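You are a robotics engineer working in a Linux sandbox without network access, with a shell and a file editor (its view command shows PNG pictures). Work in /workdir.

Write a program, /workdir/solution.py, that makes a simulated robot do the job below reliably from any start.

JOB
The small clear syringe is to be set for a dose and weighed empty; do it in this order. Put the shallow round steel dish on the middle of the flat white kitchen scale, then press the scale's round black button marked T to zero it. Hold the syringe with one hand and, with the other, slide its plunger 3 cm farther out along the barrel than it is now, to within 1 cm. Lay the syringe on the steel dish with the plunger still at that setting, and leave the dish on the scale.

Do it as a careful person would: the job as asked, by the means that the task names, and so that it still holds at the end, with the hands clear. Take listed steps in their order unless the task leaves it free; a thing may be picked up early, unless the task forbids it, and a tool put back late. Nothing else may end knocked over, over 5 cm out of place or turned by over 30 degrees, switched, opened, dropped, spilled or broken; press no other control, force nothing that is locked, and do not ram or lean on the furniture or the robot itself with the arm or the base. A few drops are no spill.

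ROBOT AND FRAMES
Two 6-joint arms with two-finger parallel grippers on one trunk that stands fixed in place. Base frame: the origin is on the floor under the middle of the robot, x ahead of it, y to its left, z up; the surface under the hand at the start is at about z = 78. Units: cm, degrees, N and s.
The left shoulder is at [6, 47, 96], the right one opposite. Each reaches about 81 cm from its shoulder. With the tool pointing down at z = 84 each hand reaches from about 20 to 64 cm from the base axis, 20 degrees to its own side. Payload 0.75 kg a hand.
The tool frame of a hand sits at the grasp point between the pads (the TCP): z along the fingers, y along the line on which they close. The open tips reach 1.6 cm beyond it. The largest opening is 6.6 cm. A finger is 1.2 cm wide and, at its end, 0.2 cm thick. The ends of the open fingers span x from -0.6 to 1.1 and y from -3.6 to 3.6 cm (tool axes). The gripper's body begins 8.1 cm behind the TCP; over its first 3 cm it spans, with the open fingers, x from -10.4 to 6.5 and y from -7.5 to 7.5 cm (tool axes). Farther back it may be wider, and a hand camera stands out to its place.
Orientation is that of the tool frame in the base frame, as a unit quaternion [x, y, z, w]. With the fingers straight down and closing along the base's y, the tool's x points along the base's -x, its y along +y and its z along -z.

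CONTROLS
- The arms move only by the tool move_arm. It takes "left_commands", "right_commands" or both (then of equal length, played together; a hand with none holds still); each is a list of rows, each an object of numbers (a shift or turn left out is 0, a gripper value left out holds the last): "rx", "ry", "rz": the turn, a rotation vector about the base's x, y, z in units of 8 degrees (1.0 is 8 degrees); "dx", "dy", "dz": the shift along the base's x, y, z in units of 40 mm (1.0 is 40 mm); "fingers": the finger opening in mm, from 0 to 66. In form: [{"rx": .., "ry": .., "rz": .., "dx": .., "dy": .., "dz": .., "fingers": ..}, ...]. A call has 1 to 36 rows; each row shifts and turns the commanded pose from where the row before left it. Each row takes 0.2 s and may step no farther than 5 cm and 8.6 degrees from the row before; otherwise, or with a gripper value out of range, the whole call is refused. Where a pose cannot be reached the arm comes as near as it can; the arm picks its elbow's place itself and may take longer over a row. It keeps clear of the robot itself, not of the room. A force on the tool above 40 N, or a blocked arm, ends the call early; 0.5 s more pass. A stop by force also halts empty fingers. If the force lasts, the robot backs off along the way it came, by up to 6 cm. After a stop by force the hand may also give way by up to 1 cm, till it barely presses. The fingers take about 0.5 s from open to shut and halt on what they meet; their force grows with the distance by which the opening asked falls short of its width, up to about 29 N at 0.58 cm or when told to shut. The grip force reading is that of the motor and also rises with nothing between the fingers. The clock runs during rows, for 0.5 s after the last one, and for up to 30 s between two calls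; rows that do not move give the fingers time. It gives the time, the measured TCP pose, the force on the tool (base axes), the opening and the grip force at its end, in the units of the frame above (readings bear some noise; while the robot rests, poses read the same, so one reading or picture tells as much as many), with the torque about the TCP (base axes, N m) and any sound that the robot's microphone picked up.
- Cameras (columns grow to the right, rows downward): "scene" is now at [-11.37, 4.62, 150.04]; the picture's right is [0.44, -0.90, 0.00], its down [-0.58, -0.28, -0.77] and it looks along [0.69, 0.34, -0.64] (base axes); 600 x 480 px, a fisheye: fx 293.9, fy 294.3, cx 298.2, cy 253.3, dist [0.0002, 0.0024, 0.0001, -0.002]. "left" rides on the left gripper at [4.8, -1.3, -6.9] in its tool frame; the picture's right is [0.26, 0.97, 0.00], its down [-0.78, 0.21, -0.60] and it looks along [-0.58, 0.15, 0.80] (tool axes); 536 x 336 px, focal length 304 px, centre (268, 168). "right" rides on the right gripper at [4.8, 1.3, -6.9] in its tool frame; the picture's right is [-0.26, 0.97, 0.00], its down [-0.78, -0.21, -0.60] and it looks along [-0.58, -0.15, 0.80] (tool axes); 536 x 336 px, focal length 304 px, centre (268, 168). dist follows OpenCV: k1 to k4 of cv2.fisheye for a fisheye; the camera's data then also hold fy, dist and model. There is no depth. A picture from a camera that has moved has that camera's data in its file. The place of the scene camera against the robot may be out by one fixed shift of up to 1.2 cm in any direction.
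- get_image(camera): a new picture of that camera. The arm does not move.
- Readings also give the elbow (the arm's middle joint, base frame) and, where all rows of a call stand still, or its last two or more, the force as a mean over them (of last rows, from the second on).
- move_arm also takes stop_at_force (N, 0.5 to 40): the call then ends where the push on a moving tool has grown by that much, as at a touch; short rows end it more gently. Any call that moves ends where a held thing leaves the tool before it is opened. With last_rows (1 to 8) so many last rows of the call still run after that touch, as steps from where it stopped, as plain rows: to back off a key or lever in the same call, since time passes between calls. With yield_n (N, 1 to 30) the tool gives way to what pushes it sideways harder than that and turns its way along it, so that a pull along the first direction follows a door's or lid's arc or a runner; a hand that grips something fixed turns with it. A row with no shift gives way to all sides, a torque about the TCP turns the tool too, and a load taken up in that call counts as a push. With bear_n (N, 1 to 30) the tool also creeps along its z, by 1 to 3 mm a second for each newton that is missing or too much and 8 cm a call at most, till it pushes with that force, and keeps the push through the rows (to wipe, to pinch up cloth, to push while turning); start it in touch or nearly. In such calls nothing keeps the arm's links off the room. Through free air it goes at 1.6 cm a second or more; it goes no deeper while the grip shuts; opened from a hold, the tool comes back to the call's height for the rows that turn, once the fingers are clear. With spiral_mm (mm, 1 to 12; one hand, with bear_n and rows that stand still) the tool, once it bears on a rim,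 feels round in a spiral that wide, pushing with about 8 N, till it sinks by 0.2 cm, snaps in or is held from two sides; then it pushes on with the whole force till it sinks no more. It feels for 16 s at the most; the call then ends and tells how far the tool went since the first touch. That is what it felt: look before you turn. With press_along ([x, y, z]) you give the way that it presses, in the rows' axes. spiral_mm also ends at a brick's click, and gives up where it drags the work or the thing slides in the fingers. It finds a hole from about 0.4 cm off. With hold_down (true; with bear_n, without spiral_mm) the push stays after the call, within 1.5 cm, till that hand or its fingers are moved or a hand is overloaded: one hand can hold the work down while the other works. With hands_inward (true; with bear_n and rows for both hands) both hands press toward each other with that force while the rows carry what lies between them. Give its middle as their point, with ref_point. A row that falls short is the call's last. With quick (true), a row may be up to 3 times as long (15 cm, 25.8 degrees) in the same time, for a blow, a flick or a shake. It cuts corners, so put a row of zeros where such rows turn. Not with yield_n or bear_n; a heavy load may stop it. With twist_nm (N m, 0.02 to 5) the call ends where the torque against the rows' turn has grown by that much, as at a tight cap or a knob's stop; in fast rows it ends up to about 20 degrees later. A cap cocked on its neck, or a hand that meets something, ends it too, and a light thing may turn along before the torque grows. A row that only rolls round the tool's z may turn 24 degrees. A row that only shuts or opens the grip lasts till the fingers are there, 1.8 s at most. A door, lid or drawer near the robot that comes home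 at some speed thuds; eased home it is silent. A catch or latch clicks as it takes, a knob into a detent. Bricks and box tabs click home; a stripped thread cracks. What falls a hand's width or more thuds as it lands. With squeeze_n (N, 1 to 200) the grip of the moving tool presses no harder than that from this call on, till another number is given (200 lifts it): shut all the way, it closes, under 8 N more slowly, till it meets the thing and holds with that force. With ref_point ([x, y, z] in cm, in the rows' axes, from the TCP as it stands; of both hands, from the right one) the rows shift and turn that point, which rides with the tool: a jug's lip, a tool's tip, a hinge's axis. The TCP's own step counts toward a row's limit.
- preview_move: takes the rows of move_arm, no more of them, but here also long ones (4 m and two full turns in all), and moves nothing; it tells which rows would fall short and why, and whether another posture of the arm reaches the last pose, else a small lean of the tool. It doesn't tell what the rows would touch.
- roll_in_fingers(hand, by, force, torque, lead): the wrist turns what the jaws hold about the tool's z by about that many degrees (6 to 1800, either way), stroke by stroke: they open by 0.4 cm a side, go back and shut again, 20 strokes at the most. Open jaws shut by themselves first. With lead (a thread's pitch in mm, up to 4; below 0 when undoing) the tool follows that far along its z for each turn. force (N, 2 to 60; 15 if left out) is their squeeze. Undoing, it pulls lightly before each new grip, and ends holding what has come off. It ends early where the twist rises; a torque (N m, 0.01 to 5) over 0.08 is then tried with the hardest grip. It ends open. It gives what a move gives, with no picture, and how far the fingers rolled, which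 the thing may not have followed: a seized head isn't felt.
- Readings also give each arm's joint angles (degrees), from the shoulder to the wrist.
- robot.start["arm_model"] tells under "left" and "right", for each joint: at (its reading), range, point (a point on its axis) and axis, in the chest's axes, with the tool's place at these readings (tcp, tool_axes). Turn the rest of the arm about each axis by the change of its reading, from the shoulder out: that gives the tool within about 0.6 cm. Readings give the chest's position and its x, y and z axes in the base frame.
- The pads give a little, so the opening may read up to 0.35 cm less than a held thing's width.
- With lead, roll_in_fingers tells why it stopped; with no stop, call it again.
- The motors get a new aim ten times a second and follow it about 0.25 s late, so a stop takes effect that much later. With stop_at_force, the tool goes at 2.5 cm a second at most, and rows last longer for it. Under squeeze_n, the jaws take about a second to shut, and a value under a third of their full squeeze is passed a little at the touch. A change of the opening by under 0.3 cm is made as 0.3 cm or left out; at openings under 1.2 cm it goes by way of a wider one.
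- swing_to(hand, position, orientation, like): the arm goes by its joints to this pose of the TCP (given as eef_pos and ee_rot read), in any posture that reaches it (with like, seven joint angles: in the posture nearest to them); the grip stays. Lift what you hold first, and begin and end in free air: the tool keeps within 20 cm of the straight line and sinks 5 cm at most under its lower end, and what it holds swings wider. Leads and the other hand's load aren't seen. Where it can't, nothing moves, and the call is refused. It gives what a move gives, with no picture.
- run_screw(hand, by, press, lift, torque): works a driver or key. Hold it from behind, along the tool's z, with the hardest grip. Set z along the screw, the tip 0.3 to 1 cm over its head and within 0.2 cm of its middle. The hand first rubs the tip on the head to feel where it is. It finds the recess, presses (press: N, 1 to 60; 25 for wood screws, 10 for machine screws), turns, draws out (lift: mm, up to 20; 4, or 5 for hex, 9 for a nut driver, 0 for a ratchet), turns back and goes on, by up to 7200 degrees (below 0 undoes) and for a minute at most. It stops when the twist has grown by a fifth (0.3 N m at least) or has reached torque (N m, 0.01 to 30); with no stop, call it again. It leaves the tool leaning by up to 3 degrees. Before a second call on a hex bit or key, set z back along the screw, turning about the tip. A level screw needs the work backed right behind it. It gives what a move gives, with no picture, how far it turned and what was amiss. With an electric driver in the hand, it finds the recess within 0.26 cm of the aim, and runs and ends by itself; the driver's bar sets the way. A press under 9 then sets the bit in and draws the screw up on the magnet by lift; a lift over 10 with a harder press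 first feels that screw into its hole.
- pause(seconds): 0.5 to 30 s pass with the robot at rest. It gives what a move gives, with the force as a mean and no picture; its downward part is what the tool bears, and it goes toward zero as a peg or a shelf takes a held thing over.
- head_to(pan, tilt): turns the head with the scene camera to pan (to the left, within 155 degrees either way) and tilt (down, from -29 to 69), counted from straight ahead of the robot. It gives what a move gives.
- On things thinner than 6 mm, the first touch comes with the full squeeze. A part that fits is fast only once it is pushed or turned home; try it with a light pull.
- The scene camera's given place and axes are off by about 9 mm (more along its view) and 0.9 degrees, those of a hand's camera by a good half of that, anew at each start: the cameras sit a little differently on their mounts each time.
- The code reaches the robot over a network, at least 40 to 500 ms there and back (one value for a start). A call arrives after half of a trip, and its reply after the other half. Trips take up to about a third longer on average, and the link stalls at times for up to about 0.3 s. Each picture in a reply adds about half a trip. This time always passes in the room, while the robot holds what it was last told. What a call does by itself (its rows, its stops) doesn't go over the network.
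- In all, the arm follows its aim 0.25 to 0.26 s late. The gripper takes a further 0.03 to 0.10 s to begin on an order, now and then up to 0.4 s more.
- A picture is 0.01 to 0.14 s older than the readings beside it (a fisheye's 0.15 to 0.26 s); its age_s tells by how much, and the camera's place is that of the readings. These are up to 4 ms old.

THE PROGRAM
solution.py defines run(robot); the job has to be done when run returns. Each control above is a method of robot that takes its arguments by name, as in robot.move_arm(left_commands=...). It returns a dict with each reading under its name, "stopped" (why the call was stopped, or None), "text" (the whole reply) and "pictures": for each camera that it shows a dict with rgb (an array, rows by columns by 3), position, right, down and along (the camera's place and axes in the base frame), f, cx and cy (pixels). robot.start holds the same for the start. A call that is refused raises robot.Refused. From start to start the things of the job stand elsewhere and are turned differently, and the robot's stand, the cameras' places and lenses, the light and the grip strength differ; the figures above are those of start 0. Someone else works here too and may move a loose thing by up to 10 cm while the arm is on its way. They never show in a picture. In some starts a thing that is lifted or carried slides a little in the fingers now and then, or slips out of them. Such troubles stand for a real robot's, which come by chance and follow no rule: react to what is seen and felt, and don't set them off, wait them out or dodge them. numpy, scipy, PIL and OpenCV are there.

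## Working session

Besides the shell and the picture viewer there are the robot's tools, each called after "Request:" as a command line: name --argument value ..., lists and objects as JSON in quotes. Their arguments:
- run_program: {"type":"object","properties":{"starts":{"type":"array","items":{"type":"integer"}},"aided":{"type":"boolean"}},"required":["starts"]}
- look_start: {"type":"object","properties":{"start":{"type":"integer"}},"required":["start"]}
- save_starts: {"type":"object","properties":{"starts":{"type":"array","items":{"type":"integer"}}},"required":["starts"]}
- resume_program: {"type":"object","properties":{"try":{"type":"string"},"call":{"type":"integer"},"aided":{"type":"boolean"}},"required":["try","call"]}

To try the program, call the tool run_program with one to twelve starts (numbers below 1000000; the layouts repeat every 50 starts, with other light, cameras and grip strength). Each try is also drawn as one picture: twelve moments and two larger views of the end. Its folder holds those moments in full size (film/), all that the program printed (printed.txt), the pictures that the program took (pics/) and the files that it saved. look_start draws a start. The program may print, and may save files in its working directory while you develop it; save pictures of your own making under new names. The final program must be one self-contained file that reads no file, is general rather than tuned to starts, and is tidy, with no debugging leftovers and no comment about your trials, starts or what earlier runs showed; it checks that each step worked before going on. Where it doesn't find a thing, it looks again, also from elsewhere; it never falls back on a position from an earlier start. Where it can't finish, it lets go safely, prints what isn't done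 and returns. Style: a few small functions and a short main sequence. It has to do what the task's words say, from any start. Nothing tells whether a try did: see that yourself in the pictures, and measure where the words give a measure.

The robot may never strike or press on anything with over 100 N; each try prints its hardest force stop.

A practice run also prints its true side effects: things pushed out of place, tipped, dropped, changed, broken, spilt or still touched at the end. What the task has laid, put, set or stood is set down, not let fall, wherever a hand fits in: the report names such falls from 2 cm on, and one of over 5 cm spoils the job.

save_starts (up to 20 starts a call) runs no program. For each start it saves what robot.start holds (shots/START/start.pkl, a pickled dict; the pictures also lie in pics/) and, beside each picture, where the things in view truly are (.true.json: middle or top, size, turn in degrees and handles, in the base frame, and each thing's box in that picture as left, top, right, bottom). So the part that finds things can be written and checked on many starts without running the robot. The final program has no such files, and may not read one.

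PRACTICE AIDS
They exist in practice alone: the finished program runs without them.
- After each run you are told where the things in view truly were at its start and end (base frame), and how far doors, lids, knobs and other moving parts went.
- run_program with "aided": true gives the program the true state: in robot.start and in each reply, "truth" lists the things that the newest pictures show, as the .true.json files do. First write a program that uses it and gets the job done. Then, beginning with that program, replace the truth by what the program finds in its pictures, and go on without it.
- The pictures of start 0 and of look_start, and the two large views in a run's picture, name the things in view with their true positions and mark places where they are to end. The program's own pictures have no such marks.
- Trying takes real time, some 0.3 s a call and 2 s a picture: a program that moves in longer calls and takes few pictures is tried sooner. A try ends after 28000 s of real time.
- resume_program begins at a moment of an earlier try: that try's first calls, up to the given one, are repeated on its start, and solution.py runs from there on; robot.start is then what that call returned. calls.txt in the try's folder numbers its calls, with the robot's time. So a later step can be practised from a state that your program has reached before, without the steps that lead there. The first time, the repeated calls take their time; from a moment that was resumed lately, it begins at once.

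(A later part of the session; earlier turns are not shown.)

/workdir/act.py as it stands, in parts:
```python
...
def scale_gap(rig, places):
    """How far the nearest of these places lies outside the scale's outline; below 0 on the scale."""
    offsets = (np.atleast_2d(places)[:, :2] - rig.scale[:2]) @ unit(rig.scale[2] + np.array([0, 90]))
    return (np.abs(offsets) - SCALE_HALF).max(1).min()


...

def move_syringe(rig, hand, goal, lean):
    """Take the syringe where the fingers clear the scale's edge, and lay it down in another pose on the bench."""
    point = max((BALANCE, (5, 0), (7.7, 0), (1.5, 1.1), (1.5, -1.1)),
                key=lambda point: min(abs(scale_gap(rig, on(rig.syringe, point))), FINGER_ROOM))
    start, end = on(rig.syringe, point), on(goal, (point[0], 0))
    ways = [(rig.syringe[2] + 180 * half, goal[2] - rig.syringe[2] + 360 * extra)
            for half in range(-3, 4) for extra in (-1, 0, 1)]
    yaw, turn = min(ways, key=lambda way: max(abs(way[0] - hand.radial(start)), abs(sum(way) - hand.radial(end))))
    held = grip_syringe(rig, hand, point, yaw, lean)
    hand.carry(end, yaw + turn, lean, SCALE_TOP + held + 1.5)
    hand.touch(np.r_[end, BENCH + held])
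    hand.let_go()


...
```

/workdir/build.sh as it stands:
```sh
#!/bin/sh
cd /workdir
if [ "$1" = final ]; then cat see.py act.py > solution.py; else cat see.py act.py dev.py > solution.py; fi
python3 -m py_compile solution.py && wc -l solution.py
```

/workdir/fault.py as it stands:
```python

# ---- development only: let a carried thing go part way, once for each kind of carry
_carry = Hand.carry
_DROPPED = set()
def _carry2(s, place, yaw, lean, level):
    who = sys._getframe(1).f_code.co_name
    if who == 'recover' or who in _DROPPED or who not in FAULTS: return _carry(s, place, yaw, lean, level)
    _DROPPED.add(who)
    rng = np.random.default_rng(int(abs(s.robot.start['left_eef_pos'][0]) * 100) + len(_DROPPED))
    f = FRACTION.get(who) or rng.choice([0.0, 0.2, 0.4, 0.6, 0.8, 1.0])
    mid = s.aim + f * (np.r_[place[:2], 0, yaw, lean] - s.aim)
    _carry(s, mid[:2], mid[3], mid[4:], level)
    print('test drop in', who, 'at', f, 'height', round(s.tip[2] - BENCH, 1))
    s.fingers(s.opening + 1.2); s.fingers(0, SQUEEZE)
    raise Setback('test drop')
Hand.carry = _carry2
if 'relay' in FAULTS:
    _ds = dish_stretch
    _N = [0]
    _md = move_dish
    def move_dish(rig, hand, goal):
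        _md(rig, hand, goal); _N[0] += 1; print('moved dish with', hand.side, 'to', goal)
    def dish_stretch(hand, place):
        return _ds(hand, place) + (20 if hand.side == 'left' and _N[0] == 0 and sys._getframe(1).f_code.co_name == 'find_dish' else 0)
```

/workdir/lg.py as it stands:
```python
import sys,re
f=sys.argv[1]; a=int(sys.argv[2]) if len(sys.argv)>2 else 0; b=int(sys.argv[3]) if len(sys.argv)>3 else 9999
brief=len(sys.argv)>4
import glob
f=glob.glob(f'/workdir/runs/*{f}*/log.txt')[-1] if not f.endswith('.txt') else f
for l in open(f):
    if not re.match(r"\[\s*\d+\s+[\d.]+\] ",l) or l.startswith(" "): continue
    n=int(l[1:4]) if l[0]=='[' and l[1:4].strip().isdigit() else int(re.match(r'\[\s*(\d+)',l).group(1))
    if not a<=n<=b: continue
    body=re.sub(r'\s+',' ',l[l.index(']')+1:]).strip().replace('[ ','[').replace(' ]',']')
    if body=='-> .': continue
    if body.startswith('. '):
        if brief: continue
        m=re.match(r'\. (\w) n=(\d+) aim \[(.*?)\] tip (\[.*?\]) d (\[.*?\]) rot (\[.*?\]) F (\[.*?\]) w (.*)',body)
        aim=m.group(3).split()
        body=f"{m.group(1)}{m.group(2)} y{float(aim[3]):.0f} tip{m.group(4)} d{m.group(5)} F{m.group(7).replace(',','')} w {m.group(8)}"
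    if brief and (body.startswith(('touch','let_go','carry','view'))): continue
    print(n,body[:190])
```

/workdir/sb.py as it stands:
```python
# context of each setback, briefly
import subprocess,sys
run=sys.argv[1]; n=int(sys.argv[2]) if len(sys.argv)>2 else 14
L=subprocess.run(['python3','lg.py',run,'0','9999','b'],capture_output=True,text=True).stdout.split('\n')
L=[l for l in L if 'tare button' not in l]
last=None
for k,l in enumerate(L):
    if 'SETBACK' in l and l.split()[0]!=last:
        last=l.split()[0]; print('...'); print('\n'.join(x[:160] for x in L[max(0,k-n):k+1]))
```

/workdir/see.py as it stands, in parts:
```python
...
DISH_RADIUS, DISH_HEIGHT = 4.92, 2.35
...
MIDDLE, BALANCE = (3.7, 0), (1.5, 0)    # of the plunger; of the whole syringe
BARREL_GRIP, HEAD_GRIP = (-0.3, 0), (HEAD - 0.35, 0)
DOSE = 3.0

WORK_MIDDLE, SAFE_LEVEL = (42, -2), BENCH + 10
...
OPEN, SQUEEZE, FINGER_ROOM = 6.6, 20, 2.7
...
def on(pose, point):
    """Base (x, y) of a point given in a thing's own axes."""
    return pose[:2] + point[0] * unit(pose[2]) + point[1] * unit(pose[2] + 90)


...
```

Request:
run_program --starts '[37,38,39,71]' --aided true

```text
start 37: the program ran to its end; ended at 659 s after 456 calls; force stops 0; side effects: none; picture: runs/017_start37/film.png
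truly, at the start (base frame, cm): screw dish middle [29.1, -2.6, 79.2], turned 5.0 degrees; kitchen scale pan top [45.0, 10.2, 79.8], turned 180.0 degrees; kitchen scale tare button middle [39.5, 20.6, 79.9], slid to -0.0 (shut 0.0, open 0.2); syringe middle [42.4, -14.5, 78.8], turned 120.0 degrees; syringe plunger middle [40.7, -11.6, 78.9], slid to 1.0 (shut 0.0, open 5.4); kitchen scale middle [45.0, 12.0, 78.9], turned 180.0 degrees; torch switch middle [66.3, -11.5, 81.6], slid to -0.0 (shut 0.0, open 0.6); espresso cup middle [63.0, 5.0, 80.8], turned -160.0 degrees; pocket torch middle [67.2, -11.1, 79.7], turned 20.0 degrees; blue screwdriver middle [68.7, -25.6, 78.7], turned -172.0 degrees; casing screw middle [60.7, 28.7, 78.2], turned -20.0 degrees; striped mug middle [58.6, -40.9, 82.5], turned -149.0 degrees; casing screw middle [63.6, 26.9, 78.2], turned -125.0 degrees; espresso cup middle [71.0, 10.0, 80.8], turned -90.0 degrees; flat brush middle [65.8, -32.7, 78.4], turned -170.0 degrees
truly, at the end (base frame, cm): screw dish middle [44.3, 11.5, 81.0], turned 23.0 degrees; kitchen scale pan top [45.0, 10.2, 79.8], turned 180.0 degrees; kitchen scale tare button middle [39.5, 20.6, 79.9], slid to -0.0 (shut 0.0, open 0.2); syringe middle [44.3, 13.2, 82.9], turned -86.0 degrees; syringe plunger middle [44.8, 6.9, 82.6], slid to 3.95 (shut 0.0, open 5.4); cup size dial middle [56.8, -52.5, 105.6], turned to 0.0 degrees (shut 0.0, open 120.0); kitchen scale middle [45.0, 12.0, 78.9], turned 180.0 degrees; drip grid middle [46.0, -59.9, 81.3], turned 180.0 degrees; striped mug middle [58.6, -40.9, 82.5], turned -149.0 degrees; pliers middle [60.2, 39.2, 78.8], turned 158.0 degrees; drip tray middle [55.2, -61.3, 80.5], slid to 11.5 (shut 0.0, open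 23.0); flat screwdriver middle [63.0, 49.5, 79.5], turned -163.0 degrees; flat brush middle [65.8, -32.7, 78.4], turned -170.0 degrees; grounds box middle [59.0, -62.4, 83.3], turned 180.0 degrees; blue screwdriver middle [68.7, -25.6, 78.7], turned -172.0 degrees
truly, parts that move: kitchen scale tare button slides from 0 (shut) to 2 (open) mm: -0 at the start, -0 to 2 on the way, -0 at the end; syringe plunger slides from 0 (shut) to 54 (open) mm: 10 at the start, 10 to 39.5 on the way, 39.5 at the end; torch switch slides from 0 (shut) to 6 (open) mm: -0 at the start, -0 to -0 on the way, -0 at the end; cup size dial turns from 0 (shut) to 120 (open) degrees: 0 at the start, 0 to 0 on the way, 0 at the end; power key slides from 0 (shut) to 2 (open) mm: -0 at the start, -0 to -0 on the way, -0 at the end; coffee spout slides from 0 (shut) to 12 (open) mm: 0 at the start, 0 to 0 on the way, 0 at the end; coffee key slides from 0 (shut) to 2 (open) mm: -0 at the start, -0 to -0 on the way, -0 at the end; rinse key slides from 0 (shut) to 2 (open) mm: -0 at the start, -0 to -0 on the way, -0 at the end
test drop in move_dish at 1.0 height 4.5
Setback: test drop
test drop in move_syringe at 0.2 height 3.9
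Setback: test drop
test drop in lay_syringe at 0.75 height 7.2
Setback: test drop
Setback: a thing is no longer where it was seen
Done.
calls 456 pics 75 time 659.0

start 38: the program ran to its end; ended at 629 s after 413 calls; force stops 0; side effects: none; picture: runs/017_start38/film.png
truly, at the start (base frame, cm): screw dish middle [28.9, -5.5, 79.2], turned -20.0 degrees; kitchen scale pan top [45.0, 15.2, 79.8], turned 180.0 degrees; kitchen scale tare button middle [39.5, 25.6, 79.9], slid to -0.0 (shut 0.0, open 0.2); syringe middle [43.7, -19.0, 78.8], turned 147.0 degrees; syringe plunger middle [40.8, -17.2, 78.9], slid to 1.0 (shut 0.0, open 5.4); kitchen scale middle [45.0, 17.0, 78.9], turned 180.0 degrees; striped mug middle [58.6, -35.9, 82.5], turned -149.0 degrees; torch switch middle [66.3, -6.5, 81.6], slid to -0.0 (shut 0.0, open 0.6); blue screwdriver middle [68.7, -20.6, 78.7], turned -172.0 degrees; pocket torch middle [67.2, -6.1, 79.7], turned 20.0 degrees; cup size dial middle [56.8, -47.5, 105.6], turned to 0.0 degrees (shut 0.0, open 120.0); flat brush middle [65.8, -27.7, 78.4], turned -170.0 degrees; espresso cup middle [63.0, 10.0, 80.8], turned -160.0 degrees
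truly, at the end (base frame, cm): screw dish middle [44.5, 15.3, 81.0], turned 4.0 degrees; kitchen scale pan top [45.0, 15.2, 79.8], turned 180.0 degrees; kitchen scale tare button middle [39.5, 25.6, 79.9], slid to -0.0 (shut 0.0, open 0.2); syringe middle [44.5, 16.8, 82.9], turned -91.0 degrees; syringe plunger middle [44.4, 10.4, 82.6], slid to 3.98 (shut 0.0, open 5.4); cup size dial middle [56.8, -47.5, 105.6], turned to 0.0 degrees (shut 0.0, open 120.0); drip grid middle [46.0, -54.9, 81.3], turned 180.0 degrees; kitchen scale middle [45.0, 17.0, 78.9], turned 180.0 degrees; striped mug middle [58.6, -35.9, 82.5], turned -149.0 degrees; casing screw middle [60.7, 33.7, 78.2], turned -20.0 degrees; drip tray middle [55.2, -56.3, 80.5], slid to 11.5 (shut 0.0, open 23.0); pliers middle [60.2, 44.2, 78.8], turned 158.0 degrees; casing screw middle [63.6, 31.9, 78.2], turned -125.0 degrees; grounds box middle [59.0, -57.4, 83.3], turned 180.0 degrees; casing screw middle [67.1, 34.2, 78.2], turned -80.0 degrees; flat brush middle [65.8, -27.7, 78.4], turned -170.0 degrees
truly, parts that move: kitchen scale tare button slides from 0 (shut) to 2 (open) mm: -0 at the start, -0 to 2 on the way, -0 at the end; syringe plunger slides from 0 (shut) to 54 (open) mm: 10 at the start, 9.9 to 39.8 on the way, 39.8 at the end; torch switch slides from 0 (shut) to 6 (open) mm: -0 at the start, -0 to -0 on the way, -0 at the end; cup size dial turns from 0 (shut) to 120 (open) degrees: 0 at the start, 0 to 0 on the way, 0 at the end; coffee spout slides from 0 (shut) to 12 (open) mm: 0 at the start, 0 to 0 on the way, 0 at the end; power key slides from 0 (shut) to 2 (open) mm: -0 at the start, -0 to -0 on the way, -0 at the end; coffee key slides from 0 (shut) to 2 (open) mm: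 -0 at the start, -0 to -0 on the way, -0 at the end; rinse key slides from 0 (shut) to 2 (open) mm: -0 at the start, -0 to -0 on the way, -0 at the end
test drop in move_dish at 0.0 height 3.9
Setback: test drop
test drop in move_syringe at 0.8 height 5.2
Setback: test drop
test drop in lay_syringe at 0.75 height 7.6
Setback: test drop
Done.
calls 413 pics 64 time 628.9

start 39: the program ran to its end; ended at 610 s after 469 calls; force stops 0; side effects: none; picture: runs/017_start39/film.png
truly, at the start (base frame, cm): screw dish middle [34.0, -10.1, 79.2], turned -61.0 degrees; kitchen scale pan top [50.0, 10.2, 79.8], turned 180.0 degrees; syringe middle [48.7, -16.7, 78.8], turned -101.0 degrees; syringe plunger middle [48.0, -20.1, 78.9], slid to 1.0 (shut 0.0, open 5.4); striped mug middle [63.6, -40.9, 82.5], turned -149.0 degrees; drip grid middle [51.0, -59.9, 81.3], turned 180.0 degrees; flat brush middle [70.8, -32.7, 78.4], turned -170.0 degrees; blue screwdriver middle [73.7, -25.6, 78.7], turned -172.0 degrees; kitchen scale middle [50.0, 12.0, 78.9], turned 180.0 degrees; drip tray middle [60.2, -61.3, 80.5], slid to 11.5 (shut 0.0, open 23.0); grounds box middle [64.0, -62.4, 83.3], turned 180.0 degrees; aroma dial middle [61.7, -68.5, 105.3], turned to 0.0 degrees (shut 0.0, open 120.0); torch switch middle [71.3, -11.5, 81.6], slid to -0.0 (shut 0.0, open 0.6); pocket torch middle [72.2, -11.2, 79.7], turned 20.0 degrees; grey screwdriver middle [84.9, -23.0, 79.1], turned -178.0 degrees
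truly, at the end (base frame, cm): screw dish middle [49.3, 10.5, 81.0], turned -38.0 degrees; kitchen scale pan top [50.0, 10.2, 79.8], turned -180.0 degrees; kitchen scale tare button middle [44.5, 20.6, 79.9], slid to -0.0 (shut 0.0, open 0.2); syringe middle [49.0, 11.6, 82.8], turned -91.0 degrees; syringe plunger middle [48.9, 5.1, 82.6], slid to 4.09 (shut 0.0, open 5.4); cup size dial middle [61.8, -52.5, 105.6], turned to 0.0 degrees (shut 0.0, open 120.0); kitchen scale middle [50.0, 12.0, 78.9], turned -180.0 degrees; drip grid middle [51.0, -59.9, 81.3], turned 180.0 degrees; striped mug middle [63.6, -40.9, 82.5], turned -149.0 degrees; pliers middle [65.2, 39.2, 78.8], turned 158.0 degrees
truly, parts that move: syringe plunger slides from 0 (shut) to 54 (open) mm: 10 at the start, 10 to 40.9 on the way, 40.9 at the end; drip tray slides from 0 (shut) to 230 (open) mm: 115 at the start, 115 to 115 on the way, 115 at the end; aroma dial turns from 0 (shut) to 120 (open) degrees: 0 at the start, 0 to 0 on the way, 0 at the end; torch switch slides from 0 (shut) to 6 (open) mm: -0 at the start, -0 to -0 on the way, -0 at the end; kitchen scale tare button slides from 0 (shut) to 2 (open) mm: -0 at the start, -0 to 2 on the way, -0 at the end; cup size dial turns from 0 (shut) to 120 (open) degrees: 0 at the start, 0 to 0 on the way, 0 at the end
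test drop in move_dish at 0.4 height 4.7
Setback: test drop
test drop in move_syringe at 0.8 height 3.8
Setback: test drop
test drop in lay_syringe at 0.75 height 7.1
Setback: test drop
Done.
calls 469 pics 70 time 609.9

start 71: the program ran to its end; ended at 730 s after 502 calls; force stops 0; side effects: none; picture: runs/017_start71/film.png
truly, at the start (base frame, cm): screw dish middle [34.1, -6.4, 79.2], turned -98.0 degrees; kitchen scale pan top [45.0, 10.2, 79.8], turned 180.0 degrees; kitchen scale tare button middle [39.5, 20.6, 79.9], slid to -0.0 (shut 0.0, open 0.2); syringe middle [49.5, -14.8, 78.8], turned 56.0 degrees; syringe plunger middle [51.4, -12.0, 78.9], slid to 1.0 (shut 0.0, open 5.4); kitchen scale middle [45.0, 12.0, 78.9], turned 180.0 degrees; torch switch middle [66.3, -11.5, 81.6], slid to -0.0 (shut 0.0, open 0.6); pocket torch middle [67.2, -11.1, 79.7], turned 20.0 degrees; espresso cup middle [63.0, 5.0, 80.8], turned -160.0 degrees; blue screwdriver middle [68.7, -25.6, 78.7], turned -172.0 degrees; striped mug middle [58.6, -40.9, 82.5], turned -149.0 degrees
truly, at the end (base frame, cm): screw dish middle [45.4, 8.0, 81.0], turned -113.0 degrees; kitchen scale pan top [45.0, 10.2, 79.8], turned -180.0 degrees; syringe middle [40.0, 6.2, 80.6], turned -54.0 degrees; syringe plunger middle [43.8, 1.1, 80.7], slid to 3.91 (shut 0.0, open 5.4); cup size dial middle [56.8, -52.5, 105.6], turned to 0.0 degrees (shut 0.0, open 120.0); drip grid middle [46.0, -59.9, 81.3], turned 180.0 degrees; kitchen scale middle [45.0, 12.0, 78.9], turned -180.0 degrees; striped mug middle [58.6, -40.9, 82.5], turned -149.0 degrees; pliers middle [60.2, 39.2, 78.8], turned 158.0 degrees; drip tray middle [55.2, -61.3, 80.5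], slid to 11.5 (shut 0.0, open 23.0); flat screwdriver middle [63.0, 49.5, 79.5], turned -163.0 degrees; flat brush middle [65.8, -32.7, 78.4], turned -170.0 degrees; blue screwdriver middle [68.7, -25.6, 78.7], turned -172.0 degrees; grounds box middle [59.0, -62.4, 83.3], turned 180.0 degrees
truly, parts that move: kitchen scale tare button slides from 0 (shut) to 2 (open) mm: -0 at the start, -0 to 2 on the way, -0 at the end; syringe plunger slides from 0 (shut) to 54 (open) mm: 10 at the start, 10 to 39.1 on the way, 39.1 at the end; torch switch slides from 0 (shut) to 6 (open) mm: -0 at the start, -0 to -0 on the way, -0 at the end; cup size dial turns from 0 (shut) to 120 (open) degrees: 0 at the start, 0 to 0 on the way, 0 at the end; power key slides from 0 (shut) to 2 (open) mm: -0 at the start, -0 to -0 on the way, -0 at the end; coffee spout slides from 0 (shut) to 12 (open) mm: 0 at the start, 0 to 0 on the way, 0 at the end; coffee key slides from 0 (shut) to 2 (open) mm: -0 at the start, -0 to -0 on the way, -0 at the end; rinse key slides from 0 (shut) to 2 (open) mm: -0 at the start, -0 to -0 on the way, -0 at the end
test drop in move_dish at 0.6 height 4.6
Setback: test drop
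test drop in move_syringe at 0.0 height 3.5
Setback: test drop
test drop in lay_syringe at 0.75 height 7.5
Setback: test drop
Setback: the left hand didn't close on the thing
Setback: the left hand didn't close on the thing
Setback: the left hand didn't close on the thing
Setback: the left hand didn't close on the thing
Setback: the left hand didn't close on the thing
Setback: the left hand didn't close on the thing
Not done: plunger set and syringe on the dish
calls 502 pics 86 time 730.1
```

```bash
cd /workdir; python3 sb.py 017_start71 22 | tail -100 | head -75
```

```text
354 truth syringe plunger [43.5, 1.8, 80.7] None
354 grip left [39.98 4.55 -42.89] [41.08 3.53] 79.80 (0.35, 2.10)
364 -> 80.23
365 SETBACK the left hand didn't close on the thing
...
377 -> False
377 set_dose .
377 stage_syringe .
377 find_syringe .
379 locate syringe_signs z=80.65 r=8 [([39.93, 4.02, -45.46], 0.76, 1.0, 0.0), ([46.02, -2.04, 136.58], 0.62, 1.0, 0.0)] 0.5s
379 locate syringe_signs z=80.65 r=1 [([39.93, 4.02, -45.39], 0.76, 1.0, 0.0)] 0.0s
379 -> left
379 truth syringe [38.8, 5.6, 80.6] -45.0
379 truth syringe plunger [43.3, 1.2, 80.7] None
379 bare_spot . . cost .
383 locate scale_signs z=79.80 r=5 [([43.13, 10.73, 89.79], 0.88, 1.0, 0.0), ([46.8, 10.74, 89.09], 0.54, 1.0, 0.0)] 0.1s
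383 -> [31. 6.]
383 move_syringe . left [31. 6. -90.] [0. -0.]
383 grip_syringe . left (1.50, 1.10) -45.39 [0. -0.]
386 confirm left [39.93 4.02 -45.39] syringe_signs 80.65
387 locate syringe_signs z=80.65 r=2 [([39.84, 3.97, -43.73], 0.78, 0.75, 0.0)] 0.1s
387 -> [39.84 3.97 -43.73]
387 truth screw dish [44.1, 7.8, 81.0] -88.0
387 truth syringe [38.8, 5.6, 80.6] -45.0
387 truth syringe plunger [43.3, 1.2, 80.7] None
387 grip left [39.84 3.97 -43.73] [41.68 3.73] 79.80 (0.35, 2.10)
396 -> 80.23
397 SETBACK the left hand didn't close on the thing
...
409 -> False
409 set_dose .
409 stage_syringe .
409 find_syringe .
411 locate syringe_signs z=80.65 r=8 [([40.22, 4.19, -47.07], 0.76, 1.0, 0.0), ([45.94, -1.94, 133.22], 0.6, 1.0, 0.0)] 0.6s
411 locate syringe_signs z=80.65 r=1 [([40.22, 4.2, -47.09], 0.76, 1.0, 0.0)] 0.1s
411 -> left
411 truth syringe [39.3, 5.9, 80.6] -47.0
411 truth syringe plunger [43.6, 1.3, 80.7] None
411 bare_spot . . cost .
415 locate scale_signs z=79.80 r=5 [([43.12, 10.71, 89.59], 0.89, 1.0, 0.0), ([43.08, 14.09, 90.77], 0.52, 1.0, 0.0)] 0.1s
415 -> [33. 1.]
415 move_syringe . left [33. 1. -47.09] [1.88 -2.34]
415 grip_syringe . left (1.50, 1.10) -47.09 [1.88 -2.34]
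418 confirm left [40.22 4.2 -47.09] syringe_signs 80.65
419 locate syringe_signs z=80.65 r=2 [([40.26, 4.31, -46.67], 0.76, 0.88, 0.0), ([38.97, 2.59, -31.25], 0.45, 0.73, 0.0)] 0.1s
419 -> [40.26 4.31 -46.67]
419 truth screw dish [44.5, 8.0, 81.0] -92.0
419 truth syringe [39.3, 5.9, 80.6] -47.0
419 truth syringe plunger [43.6, 1.3, 80.7] None
419 grip left [40.26 4.31 -46.67] [42.11 3.95] 79.80 (0.35, 2.10)
430 -> 80.29
431 SETBACK the left hand didn't close on the thing
...
443 -> False
443 set_dose .
443 stage_syringe .
443 find_syringe .
445 locate syringe_signs z=80.65 r=8 [([40.73, 4.6, -53.56], 0.78, 1.0, 0.0), ([45.76, -2.16, 128.24], 0.59, 1.0, 0.0)] 0.5s
445 locate syringe_signs z=80.65 r=1 [([40.74, 4.6, -53.54], 0.78, 1.0, 0.0)] 0.1s
445 -> left
445 truth syringe [39.8, 6.3, 80.6] -52.0
445 truth syringe plunger [43.7, 1.3, 80.7] None
445 bare_spot . . cost .
449 locate scale_signs z=79.80 r=5 [([43.09, 10.71, 89.41], 0.89, 1.0, 0.0), ([46.81, 10.74, 89.08], 0.54, 1.0, 0.0)] 0.1s
449 -> [33. 0.]
449 move_syringe . left [33. 0. -53.54] [1.9 -2.32]
449 grip_syringe . left (1.50, 0) -53.54 [1.9 -2.32]
452 confirm left [40.74 4.6 -53.54] syringe_signs 80.65
453 locate syringe_signs z=80.65 r=2 [([40.69, 4.54, -51.76], 0.78, 1.0, 0.0)] 0.1s
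453 -> [40.69 4.54 -51.76]
453 truth screw dish [45.1, 8.1, 81.0] -102.0
453 truth syringe [39.8, 6.3, 80.6] -52.0
453 truth syringe plunger [43.7, 1.3, 80.7] None
453 grip left [40.69 4.54 -51.76] [41.63 3.34] 79.80 (0.35, 2.10)
463 -> 80.28
```

View /workdir/runs/017_start71/film.png

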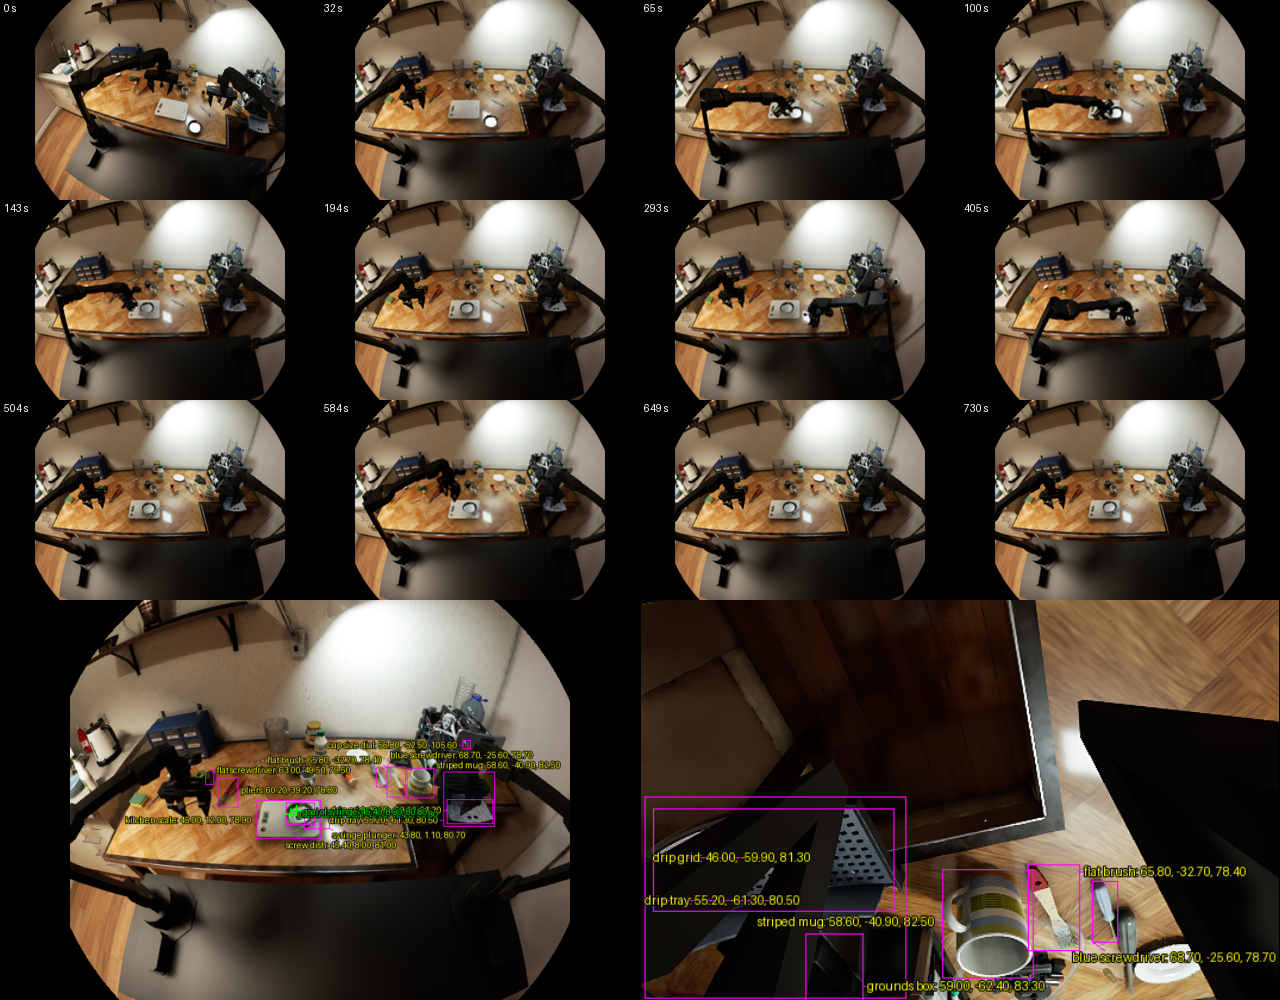

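```bash
cd /workdir; python3 - <<'E'
a=open('act.py').read()
old=a[a.index('def move_syringe'):a.index('    start, end = on(rig.syringe, point)')]
new='''def finger_room(rig, place):
    """How much room the fingers have at a place, between the scale's edge and the dish."""
    return min(abs(scale_gap(rig, place)), np.linalg.norm(place - rig.dish[:2]) - DISH_RADIUS, FINGER_ROOM)


def move_syringe(rig, hand, goal, lean):
    """Take the syringe where the fingers have room, and lay it down in another pose on the bench."""
    point = max(CARRY_GRIPS, key=lambda point: finger_room(rig, on(rig.syringe, point)))
'''
a=a.replace(old,new)
open('act.py','w').write(a)
s=open('see.py').read()
s=s.replace("DOSE = 3.0\n","CARRY_GRIPS = (BALANCE, (5, 0), (7.7, 0), (1.5, 1.1), (1.5, -1.1), (-2.5, 0))\nDOSE = 3.0\n")
open('see.py','w').write(s)
E
./build.sh; (echo "FAULTS=('move_dish','move_syringe','lay_syringe'); FRACTION={'lay_syringe':0.75}"; cat fault.py) >> solution.py
```

```text
1007 solution.py
```

```bash
cd /workdir; sed -i 's/(1.5, -1.1), (-2.5, 0))/(1.5, -1.1), (-1.7, 0))/' see.py; ./build.sh; (echo "FAULTS=('move_dish','move_syringe','lay_syringe'); FRACTION={'lay_syringe':0.75}"; cat fault.py) >> solution.py
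```

```text
1007 solution.py
```

Request:
run_program --starts '[71,77,84]' --aided true

```text
start 71: the program ran to its end; ended at 613 s after 428 calls; force stops 0; side effects: none; picture: runs/018_start71/film.png
truly, at the start (base frame, cm): screw dish middle [34.1, -6.4, 79.2], turned -98.0 degrees; kitchen scale pan top [45.0, 10.2, 79.8], turned 180.0 degrees; kitchen scale tare button middle [39.5, 20.6, 79.9], slid to -0.0 (shut 0.0, open 0.2); syringe middle [49.5, -14.8, 78.8], turned 56.0 degrees; syringe plunger middle [51.4, -12.0, 78.9], slid to 1.0 (shut 0.0, open 5.4); kitchen scale middle [45.0, 12.0, 78.9], turned 180.0 degrees; torch switch middle [66.3, -11.5, 81.6], slid to -0.0 (shut 0.0, open 0.6); pocket torch middle [67.2, -11.1, 79.7], turned 20.0 degrees; espresso cup middle [63.0, 5.0, 80.8], turned -160.0 degrees; blue screwdriver middle [68.7, -25.6, 78.7], turned -172.0 degrees; striped mug middle [58.6, -40.9, 82.5], turned -149.0 degrees
truly, at the end (base frame, cm): screw dish middle [44.7, 10.4, 81.0], turned -84.0 degrees; kitchen scale pan top [45.0, 10.2, 79.8], turned 180.0 degrees; kitchen scale tare button middle [39.5, 20.6, 79.9], slid to -0.0 (shut 0.0, open 0.2); syringe middle [45.0, 11.8, 82.9], turned -88.0 degrees; syringe plunger middle [45.2, 5.6, 82.6], slid to 3.87 (shut 0.0, open 5.4); cup size dial middle [56.8, -52.5, 105.6], turned to 0.0 degrees (shut 0.0, open 120.0); drip grid middle [46.0, -59.9, 81.3], turned 180.0 degrees; kitchen scale middle [45.0, 12.0, 78.9], turned 180.0 degrees; striped mug middle [58.6, -40.9, 82.5], turned -149.0 degrees; casing screw middle [60.7, 28.7, 78.2], turned -20.0 degrees; pliers middle [60.2, 39.2, 78.8], turned 158.0 degrees; hex key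 middle [55.5, 56.5, 78.2], turned -65.0 degrees; drip tray middle [55.2, -61.3, 80.5], slid to 11.5 (shut 0.0, open 23.0); casing screw middle [63.6, 26.9, 78.2], turned -125.0 degrees; flat screwdriver middle [63.0, 49.5, 79.5], turned -163.0 degrees; flat brush middle [65.8, -32.7, 78.4], turned -170.0 degrees
truly, parts that move: kitchen scale tare button slides from 0 (shut) to 2 (open) mm: -0 at the start, -0 to 2 on the way, -0 at the end; syringe plunger slides from 0 (shut) to 54 (open) mm: 10 at the start, 10 to 38.7 on the way, 38.7 at the end; torch switch slides from 0 (shut) to 6 (open) mm: -0 at the start, -0 to -0 on the way, -0 at the end; cup size dial turns from 0 (shut) to 120 (open) degrees: 0 at the start, 0 to 0 on the way, 0 at the end; power key slides from 0 (shut) to 2 (open) mm: -0 at the start, -0 to -0 on the way, -0 at the end; coffee spout slides from 0 (shut) to 12 (open) mm: 0 at the start, 0 to 0 on the way, 0 at the end; coffee key slides from 0 (shut) to 2 (open) mm: -0 at the start, -0 to -0 on the way, -0 at the end; rinse key slides from 0 (shut) to 2 (open) mm: -0 at the start, -0 to -0 on the way, -0 at the end
test drop in move_dish at 0.6 height 4.6
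Setback: test drop
Setback: a thing is no longer where it was seen
test drop in move_syringe at 0.0 height 3.4
Setback: test drop
test drop in lay_syringe at 0.75 height 7.2
Setback: test drop
Done.
calls 428 pics 69 time 613.1

start 77: the program ran to its end; ended at 310 s after 217 calls; force stops 0; side effects: screw dish doesn't lie flat; screw dish was let fall 2 cm into its place; picture: runs/018_start77/film.png
truly, at the start (base frame, cm): screw dish middle [33.2, -3.4, 79.2], turned -14.0 degrees; kitchen scale pan top [45.0, 15.2, 79.8], turned 180.0 degrees; kitchen scale tare button middle [39.5, 25.6, 79.9], slid to -0.0 (shut 0.0, open 0.2); syringe middle [39.7, -16.1, 78.8], turned 9.0 degrees; syringe plunger middle [43.1, -15.6, 78.9], slid to 1.0 (shut 0.0, open 5.4); kitchen scale middle [45.0, 17.0, 78.9], turned 180.0 degrees; striped mug middle [58.6, -35.9, 82.5], turned -149.0 degrees; blue screwdriver middle [68.7, -20.6, 78.7], turned -172.0 degrees; espresso cup middle [63.0, 10.0, 80.8], turned -160.0 degrees; flat brush middle [65.8, -27.7, 78.4], turned -170.0 degrees; coffee spout middle [54.2, -55.6, 92.6], slid to 0.0 (shut 0.0, open 1.2); pocket torch middle [67.2, -6.1, 79.7], turned 20.0 degrees; drip grid middle [46.0, -54.9, 81.3], turned 180.0 degrees
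truly, at the end (base frame, cm): screw dish middle [39.5, 3.9, 80.3], turned -12.0 degrees; kitchen scale pan top [43.9, 16.1, 79.8], turned -172.0 degrees; syringe middle [39.7, -16.1, 78.8], turned 9.0 degrees; syringe plunger middle [43.1, -15.6, 78.9], slid to 1.0 (shut 0.0, open 5.4); cup size dial middle [56.8, -47.5, 105.6], turned to 0.0 degrees (shut 0.0, open 120.0); kitchen scale middle [43.7, 17.9, 78.9], turned -172.0 degrees; drip grid middle [46.0, -54.9, 81.3], turned 180.0 degrees; coffee spout middle [54.2, -55.6, 92.6], slid to 0.0 (shut 0.0, open 1.2); striped mug middle [58.6, -35.9, 82.5], turned -149.0 degrees; drip tray middle [55.2, -56.3, 80.5], slid to 11.5 (shut 0.0, open 23.0); pliers middle [60.2, 44.2, 78.8], turned 158.0 degrees; grounds box middle [59.0, -57.4, 83.3], turned 180.0 degrees; flat brush middle [65.8, -27.7, 78.4], turned -170.0 degrees
truly, parts that move: kitchen scale tare button slides from 0 (shut) to 2 (open) mm: -0 at the start, -0 to -0 on the way, -0 at the end; syringe plunger slides from 0 (shut) to 54 (open) mm: 10 at the start, 10 to 10 on the way, 10 at the end; coffee spout slides from 0 (shut) to 12 (open) mm: 0 at the start, 0 to 0 on the way, 0 at the end; torch switch slides from 0 (shut) to 6 (open) mm: -0 at the start, -0 to -0 on the way, -0 at the end; drip tray slides from 0 (shut) to 230 (open) mm: 115 at the start, 115 to 115 on the way, 115 at the end; aroma dial turns from 0 (shut) to 120 (open) degrees: 0 at the start, 0 to 0 on the way, 0 at the end; rail bracket slides from 0 (shut) to 8 (open) mm: 0 at the start, 0 to 0 on the way, 0 at the end; cup size dial turns from 0 (shut) to 120 (open) degrees: 0 at the start, 0 to 0 on the way, 0 at the end
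Setback: the left hand didn't close on the thing
test drop in move_dish at 0.6 height 5.4
Setback: test drop
Setback: the left hand met nothing at the height it expected
Setback: the left hand didn't get to its place
Setback: the left hand met nothing at the height it expected
Setback: the left hand didn't get to its place
Setback: the left hand didn't get to its place
Setback: the left hand didn't get to its place
Not done: dish on the scale and zeroed; plunger set and syringe on the dish
calls 217 pics 47 time 309.7

start 84: the program ran to its end; ended at 547 s after 436 calls; force stops 0; side effects: none; picture: runs/018_start84/film.png
truly, at the start (base frame, cm): screw dish middle [29.8, -11.9, 79.2], turned -19.0 degrees; kitchen scale pan top [45.0, 10.2, 79.8], turned 180.0 degrees; kitchen scale tare button middle [39.5, 20.6, 79.9], slid to -0.0 (shut 0.0, open 0.2); syringe middle [43.0, -18.1, 78.8], turned -108.0 degrees; syringe plunger middle [41.9, -21.3, 78.9], slid to 1.0 (shut 0.0, open 5.4); kitchen scale middle [45.0, 12.0, 78.9], turned 180.0 degrees; striped mug middle [58.6, -40.9, 82.5], turned -149.0 degrees; blue screwdriver middle [68.7, -25.6, 78.7], turned -172.0 degrees; flat brush middle [65.8, -32.7, 78.4], turned -170.0 degrees; espresso cup middle [63.0, 5.0, 80.8], turned -160.0 degrees; drip grid middle [46.0, -59.9, 81.3], turned 180.0 degrees; pocket torch middle [67.2, -11.1, 79.7], turned 20.0 degrees; drip tray middle [55.2, -61.3, 80.5], slid to 11.5 (shut 0.0, open 23.0); grounds box middle [59.0, -62.4, 83.3], turned 180.0 degrees; grey screwdriver middle [79.9, -23.0, 79.1], turned -178.0 degrees; espresso cup middle [71.0, 10.0, 80.8], turned -90.0 degrees
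truly, at the end (base frame, cm): screw dish middle [45.0, 11.2, 81.0], turned 23.0 degrees; kitchen scale pan top [45.0, 10.2, 79.8], turned 180.0 degrees; kitchen scale tare button middle [39.5, 20.6, 79.9], slid to -0.0 (shut 0.0, open 0.2); syringe middle [44.7, 13.1, 82.9], turned -86.0 degrees; syringe plunger middle [45.2, 6.5, 82.6], slid to 4.22 (shut 0.0, open 5.4); cup size dial middle [56.8, -52.5, 105.6], turned to 0.0 degrees (shut 0.0, open 120.0); kitchen scale middle [45.0, 12.0, 78.9], turned 180.0 degrees; drip grid middle [46.0, -59.9, 81.3], turned 180.0 degrees; striped mug middle [58.6, -40.9, 82.5], turned -149.0 degrees; pliers middle [60.2, 39.2, 78.8], turned 158.0 degrees; drip tray middle [55.2, -61.3, 80.5], slid to 11.5 (shut 0.0, open 23.0); aroma dial middle [56.7, -68.5, 105.3], turned to 0.0 degrees (shut 0.0, open 120.0); flat brush middle [65.8, -32.7, 78.4], turned -170.0 degrees; blue screwdriver middle [68.7, -25.6, 78.7], turned -172.0 degrees; flat screwdriver middle [63.0, 49.5, 79.5], turned -163.0 degrees; grounds box middle [59.0, -62.4, 83.3], turned 180.0 degrees
truly, parts that move: kitchen scale tare button slides from 0 (shut) to 2 (open) mm: -0 at the start, -0 to 2 on the way, -0 at the end; syringe plunger slides from 0 (shut) to 54 (open) mm: 10 at the start, 10 to 42.2 on the way, 42.2 at the end; drip tray slides from 0 (shut) to 230 (open) mm: 115 at the start, 115 to 115 on the way, 115 at the end; torch switch slides from 0 (shut) to 6 (open) mm: -0 at the start, -0 to -0 on the way, -0 at the end; cup size dial turns from 0 (shut) to 120 (open) degrees: 0 at the start, 0 to 0 on the way, 0 at the end; aroma dial turns from 0 (shut) to 120 (open) degrees: 0 at the start, 0 to 0 on the way, 0 at the end
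test drop in move_dish at 0.2 height 4.7
Setback: test drop
Setback: a thing is no longer where it was seen
test drop in move_syringe at 0.0 height 3.5
Setback: test drop
test drop in lay_syringe at 0.75 height 7.0
Setback: test drop
Done.
calls 436 pics 73 time 546.6
```

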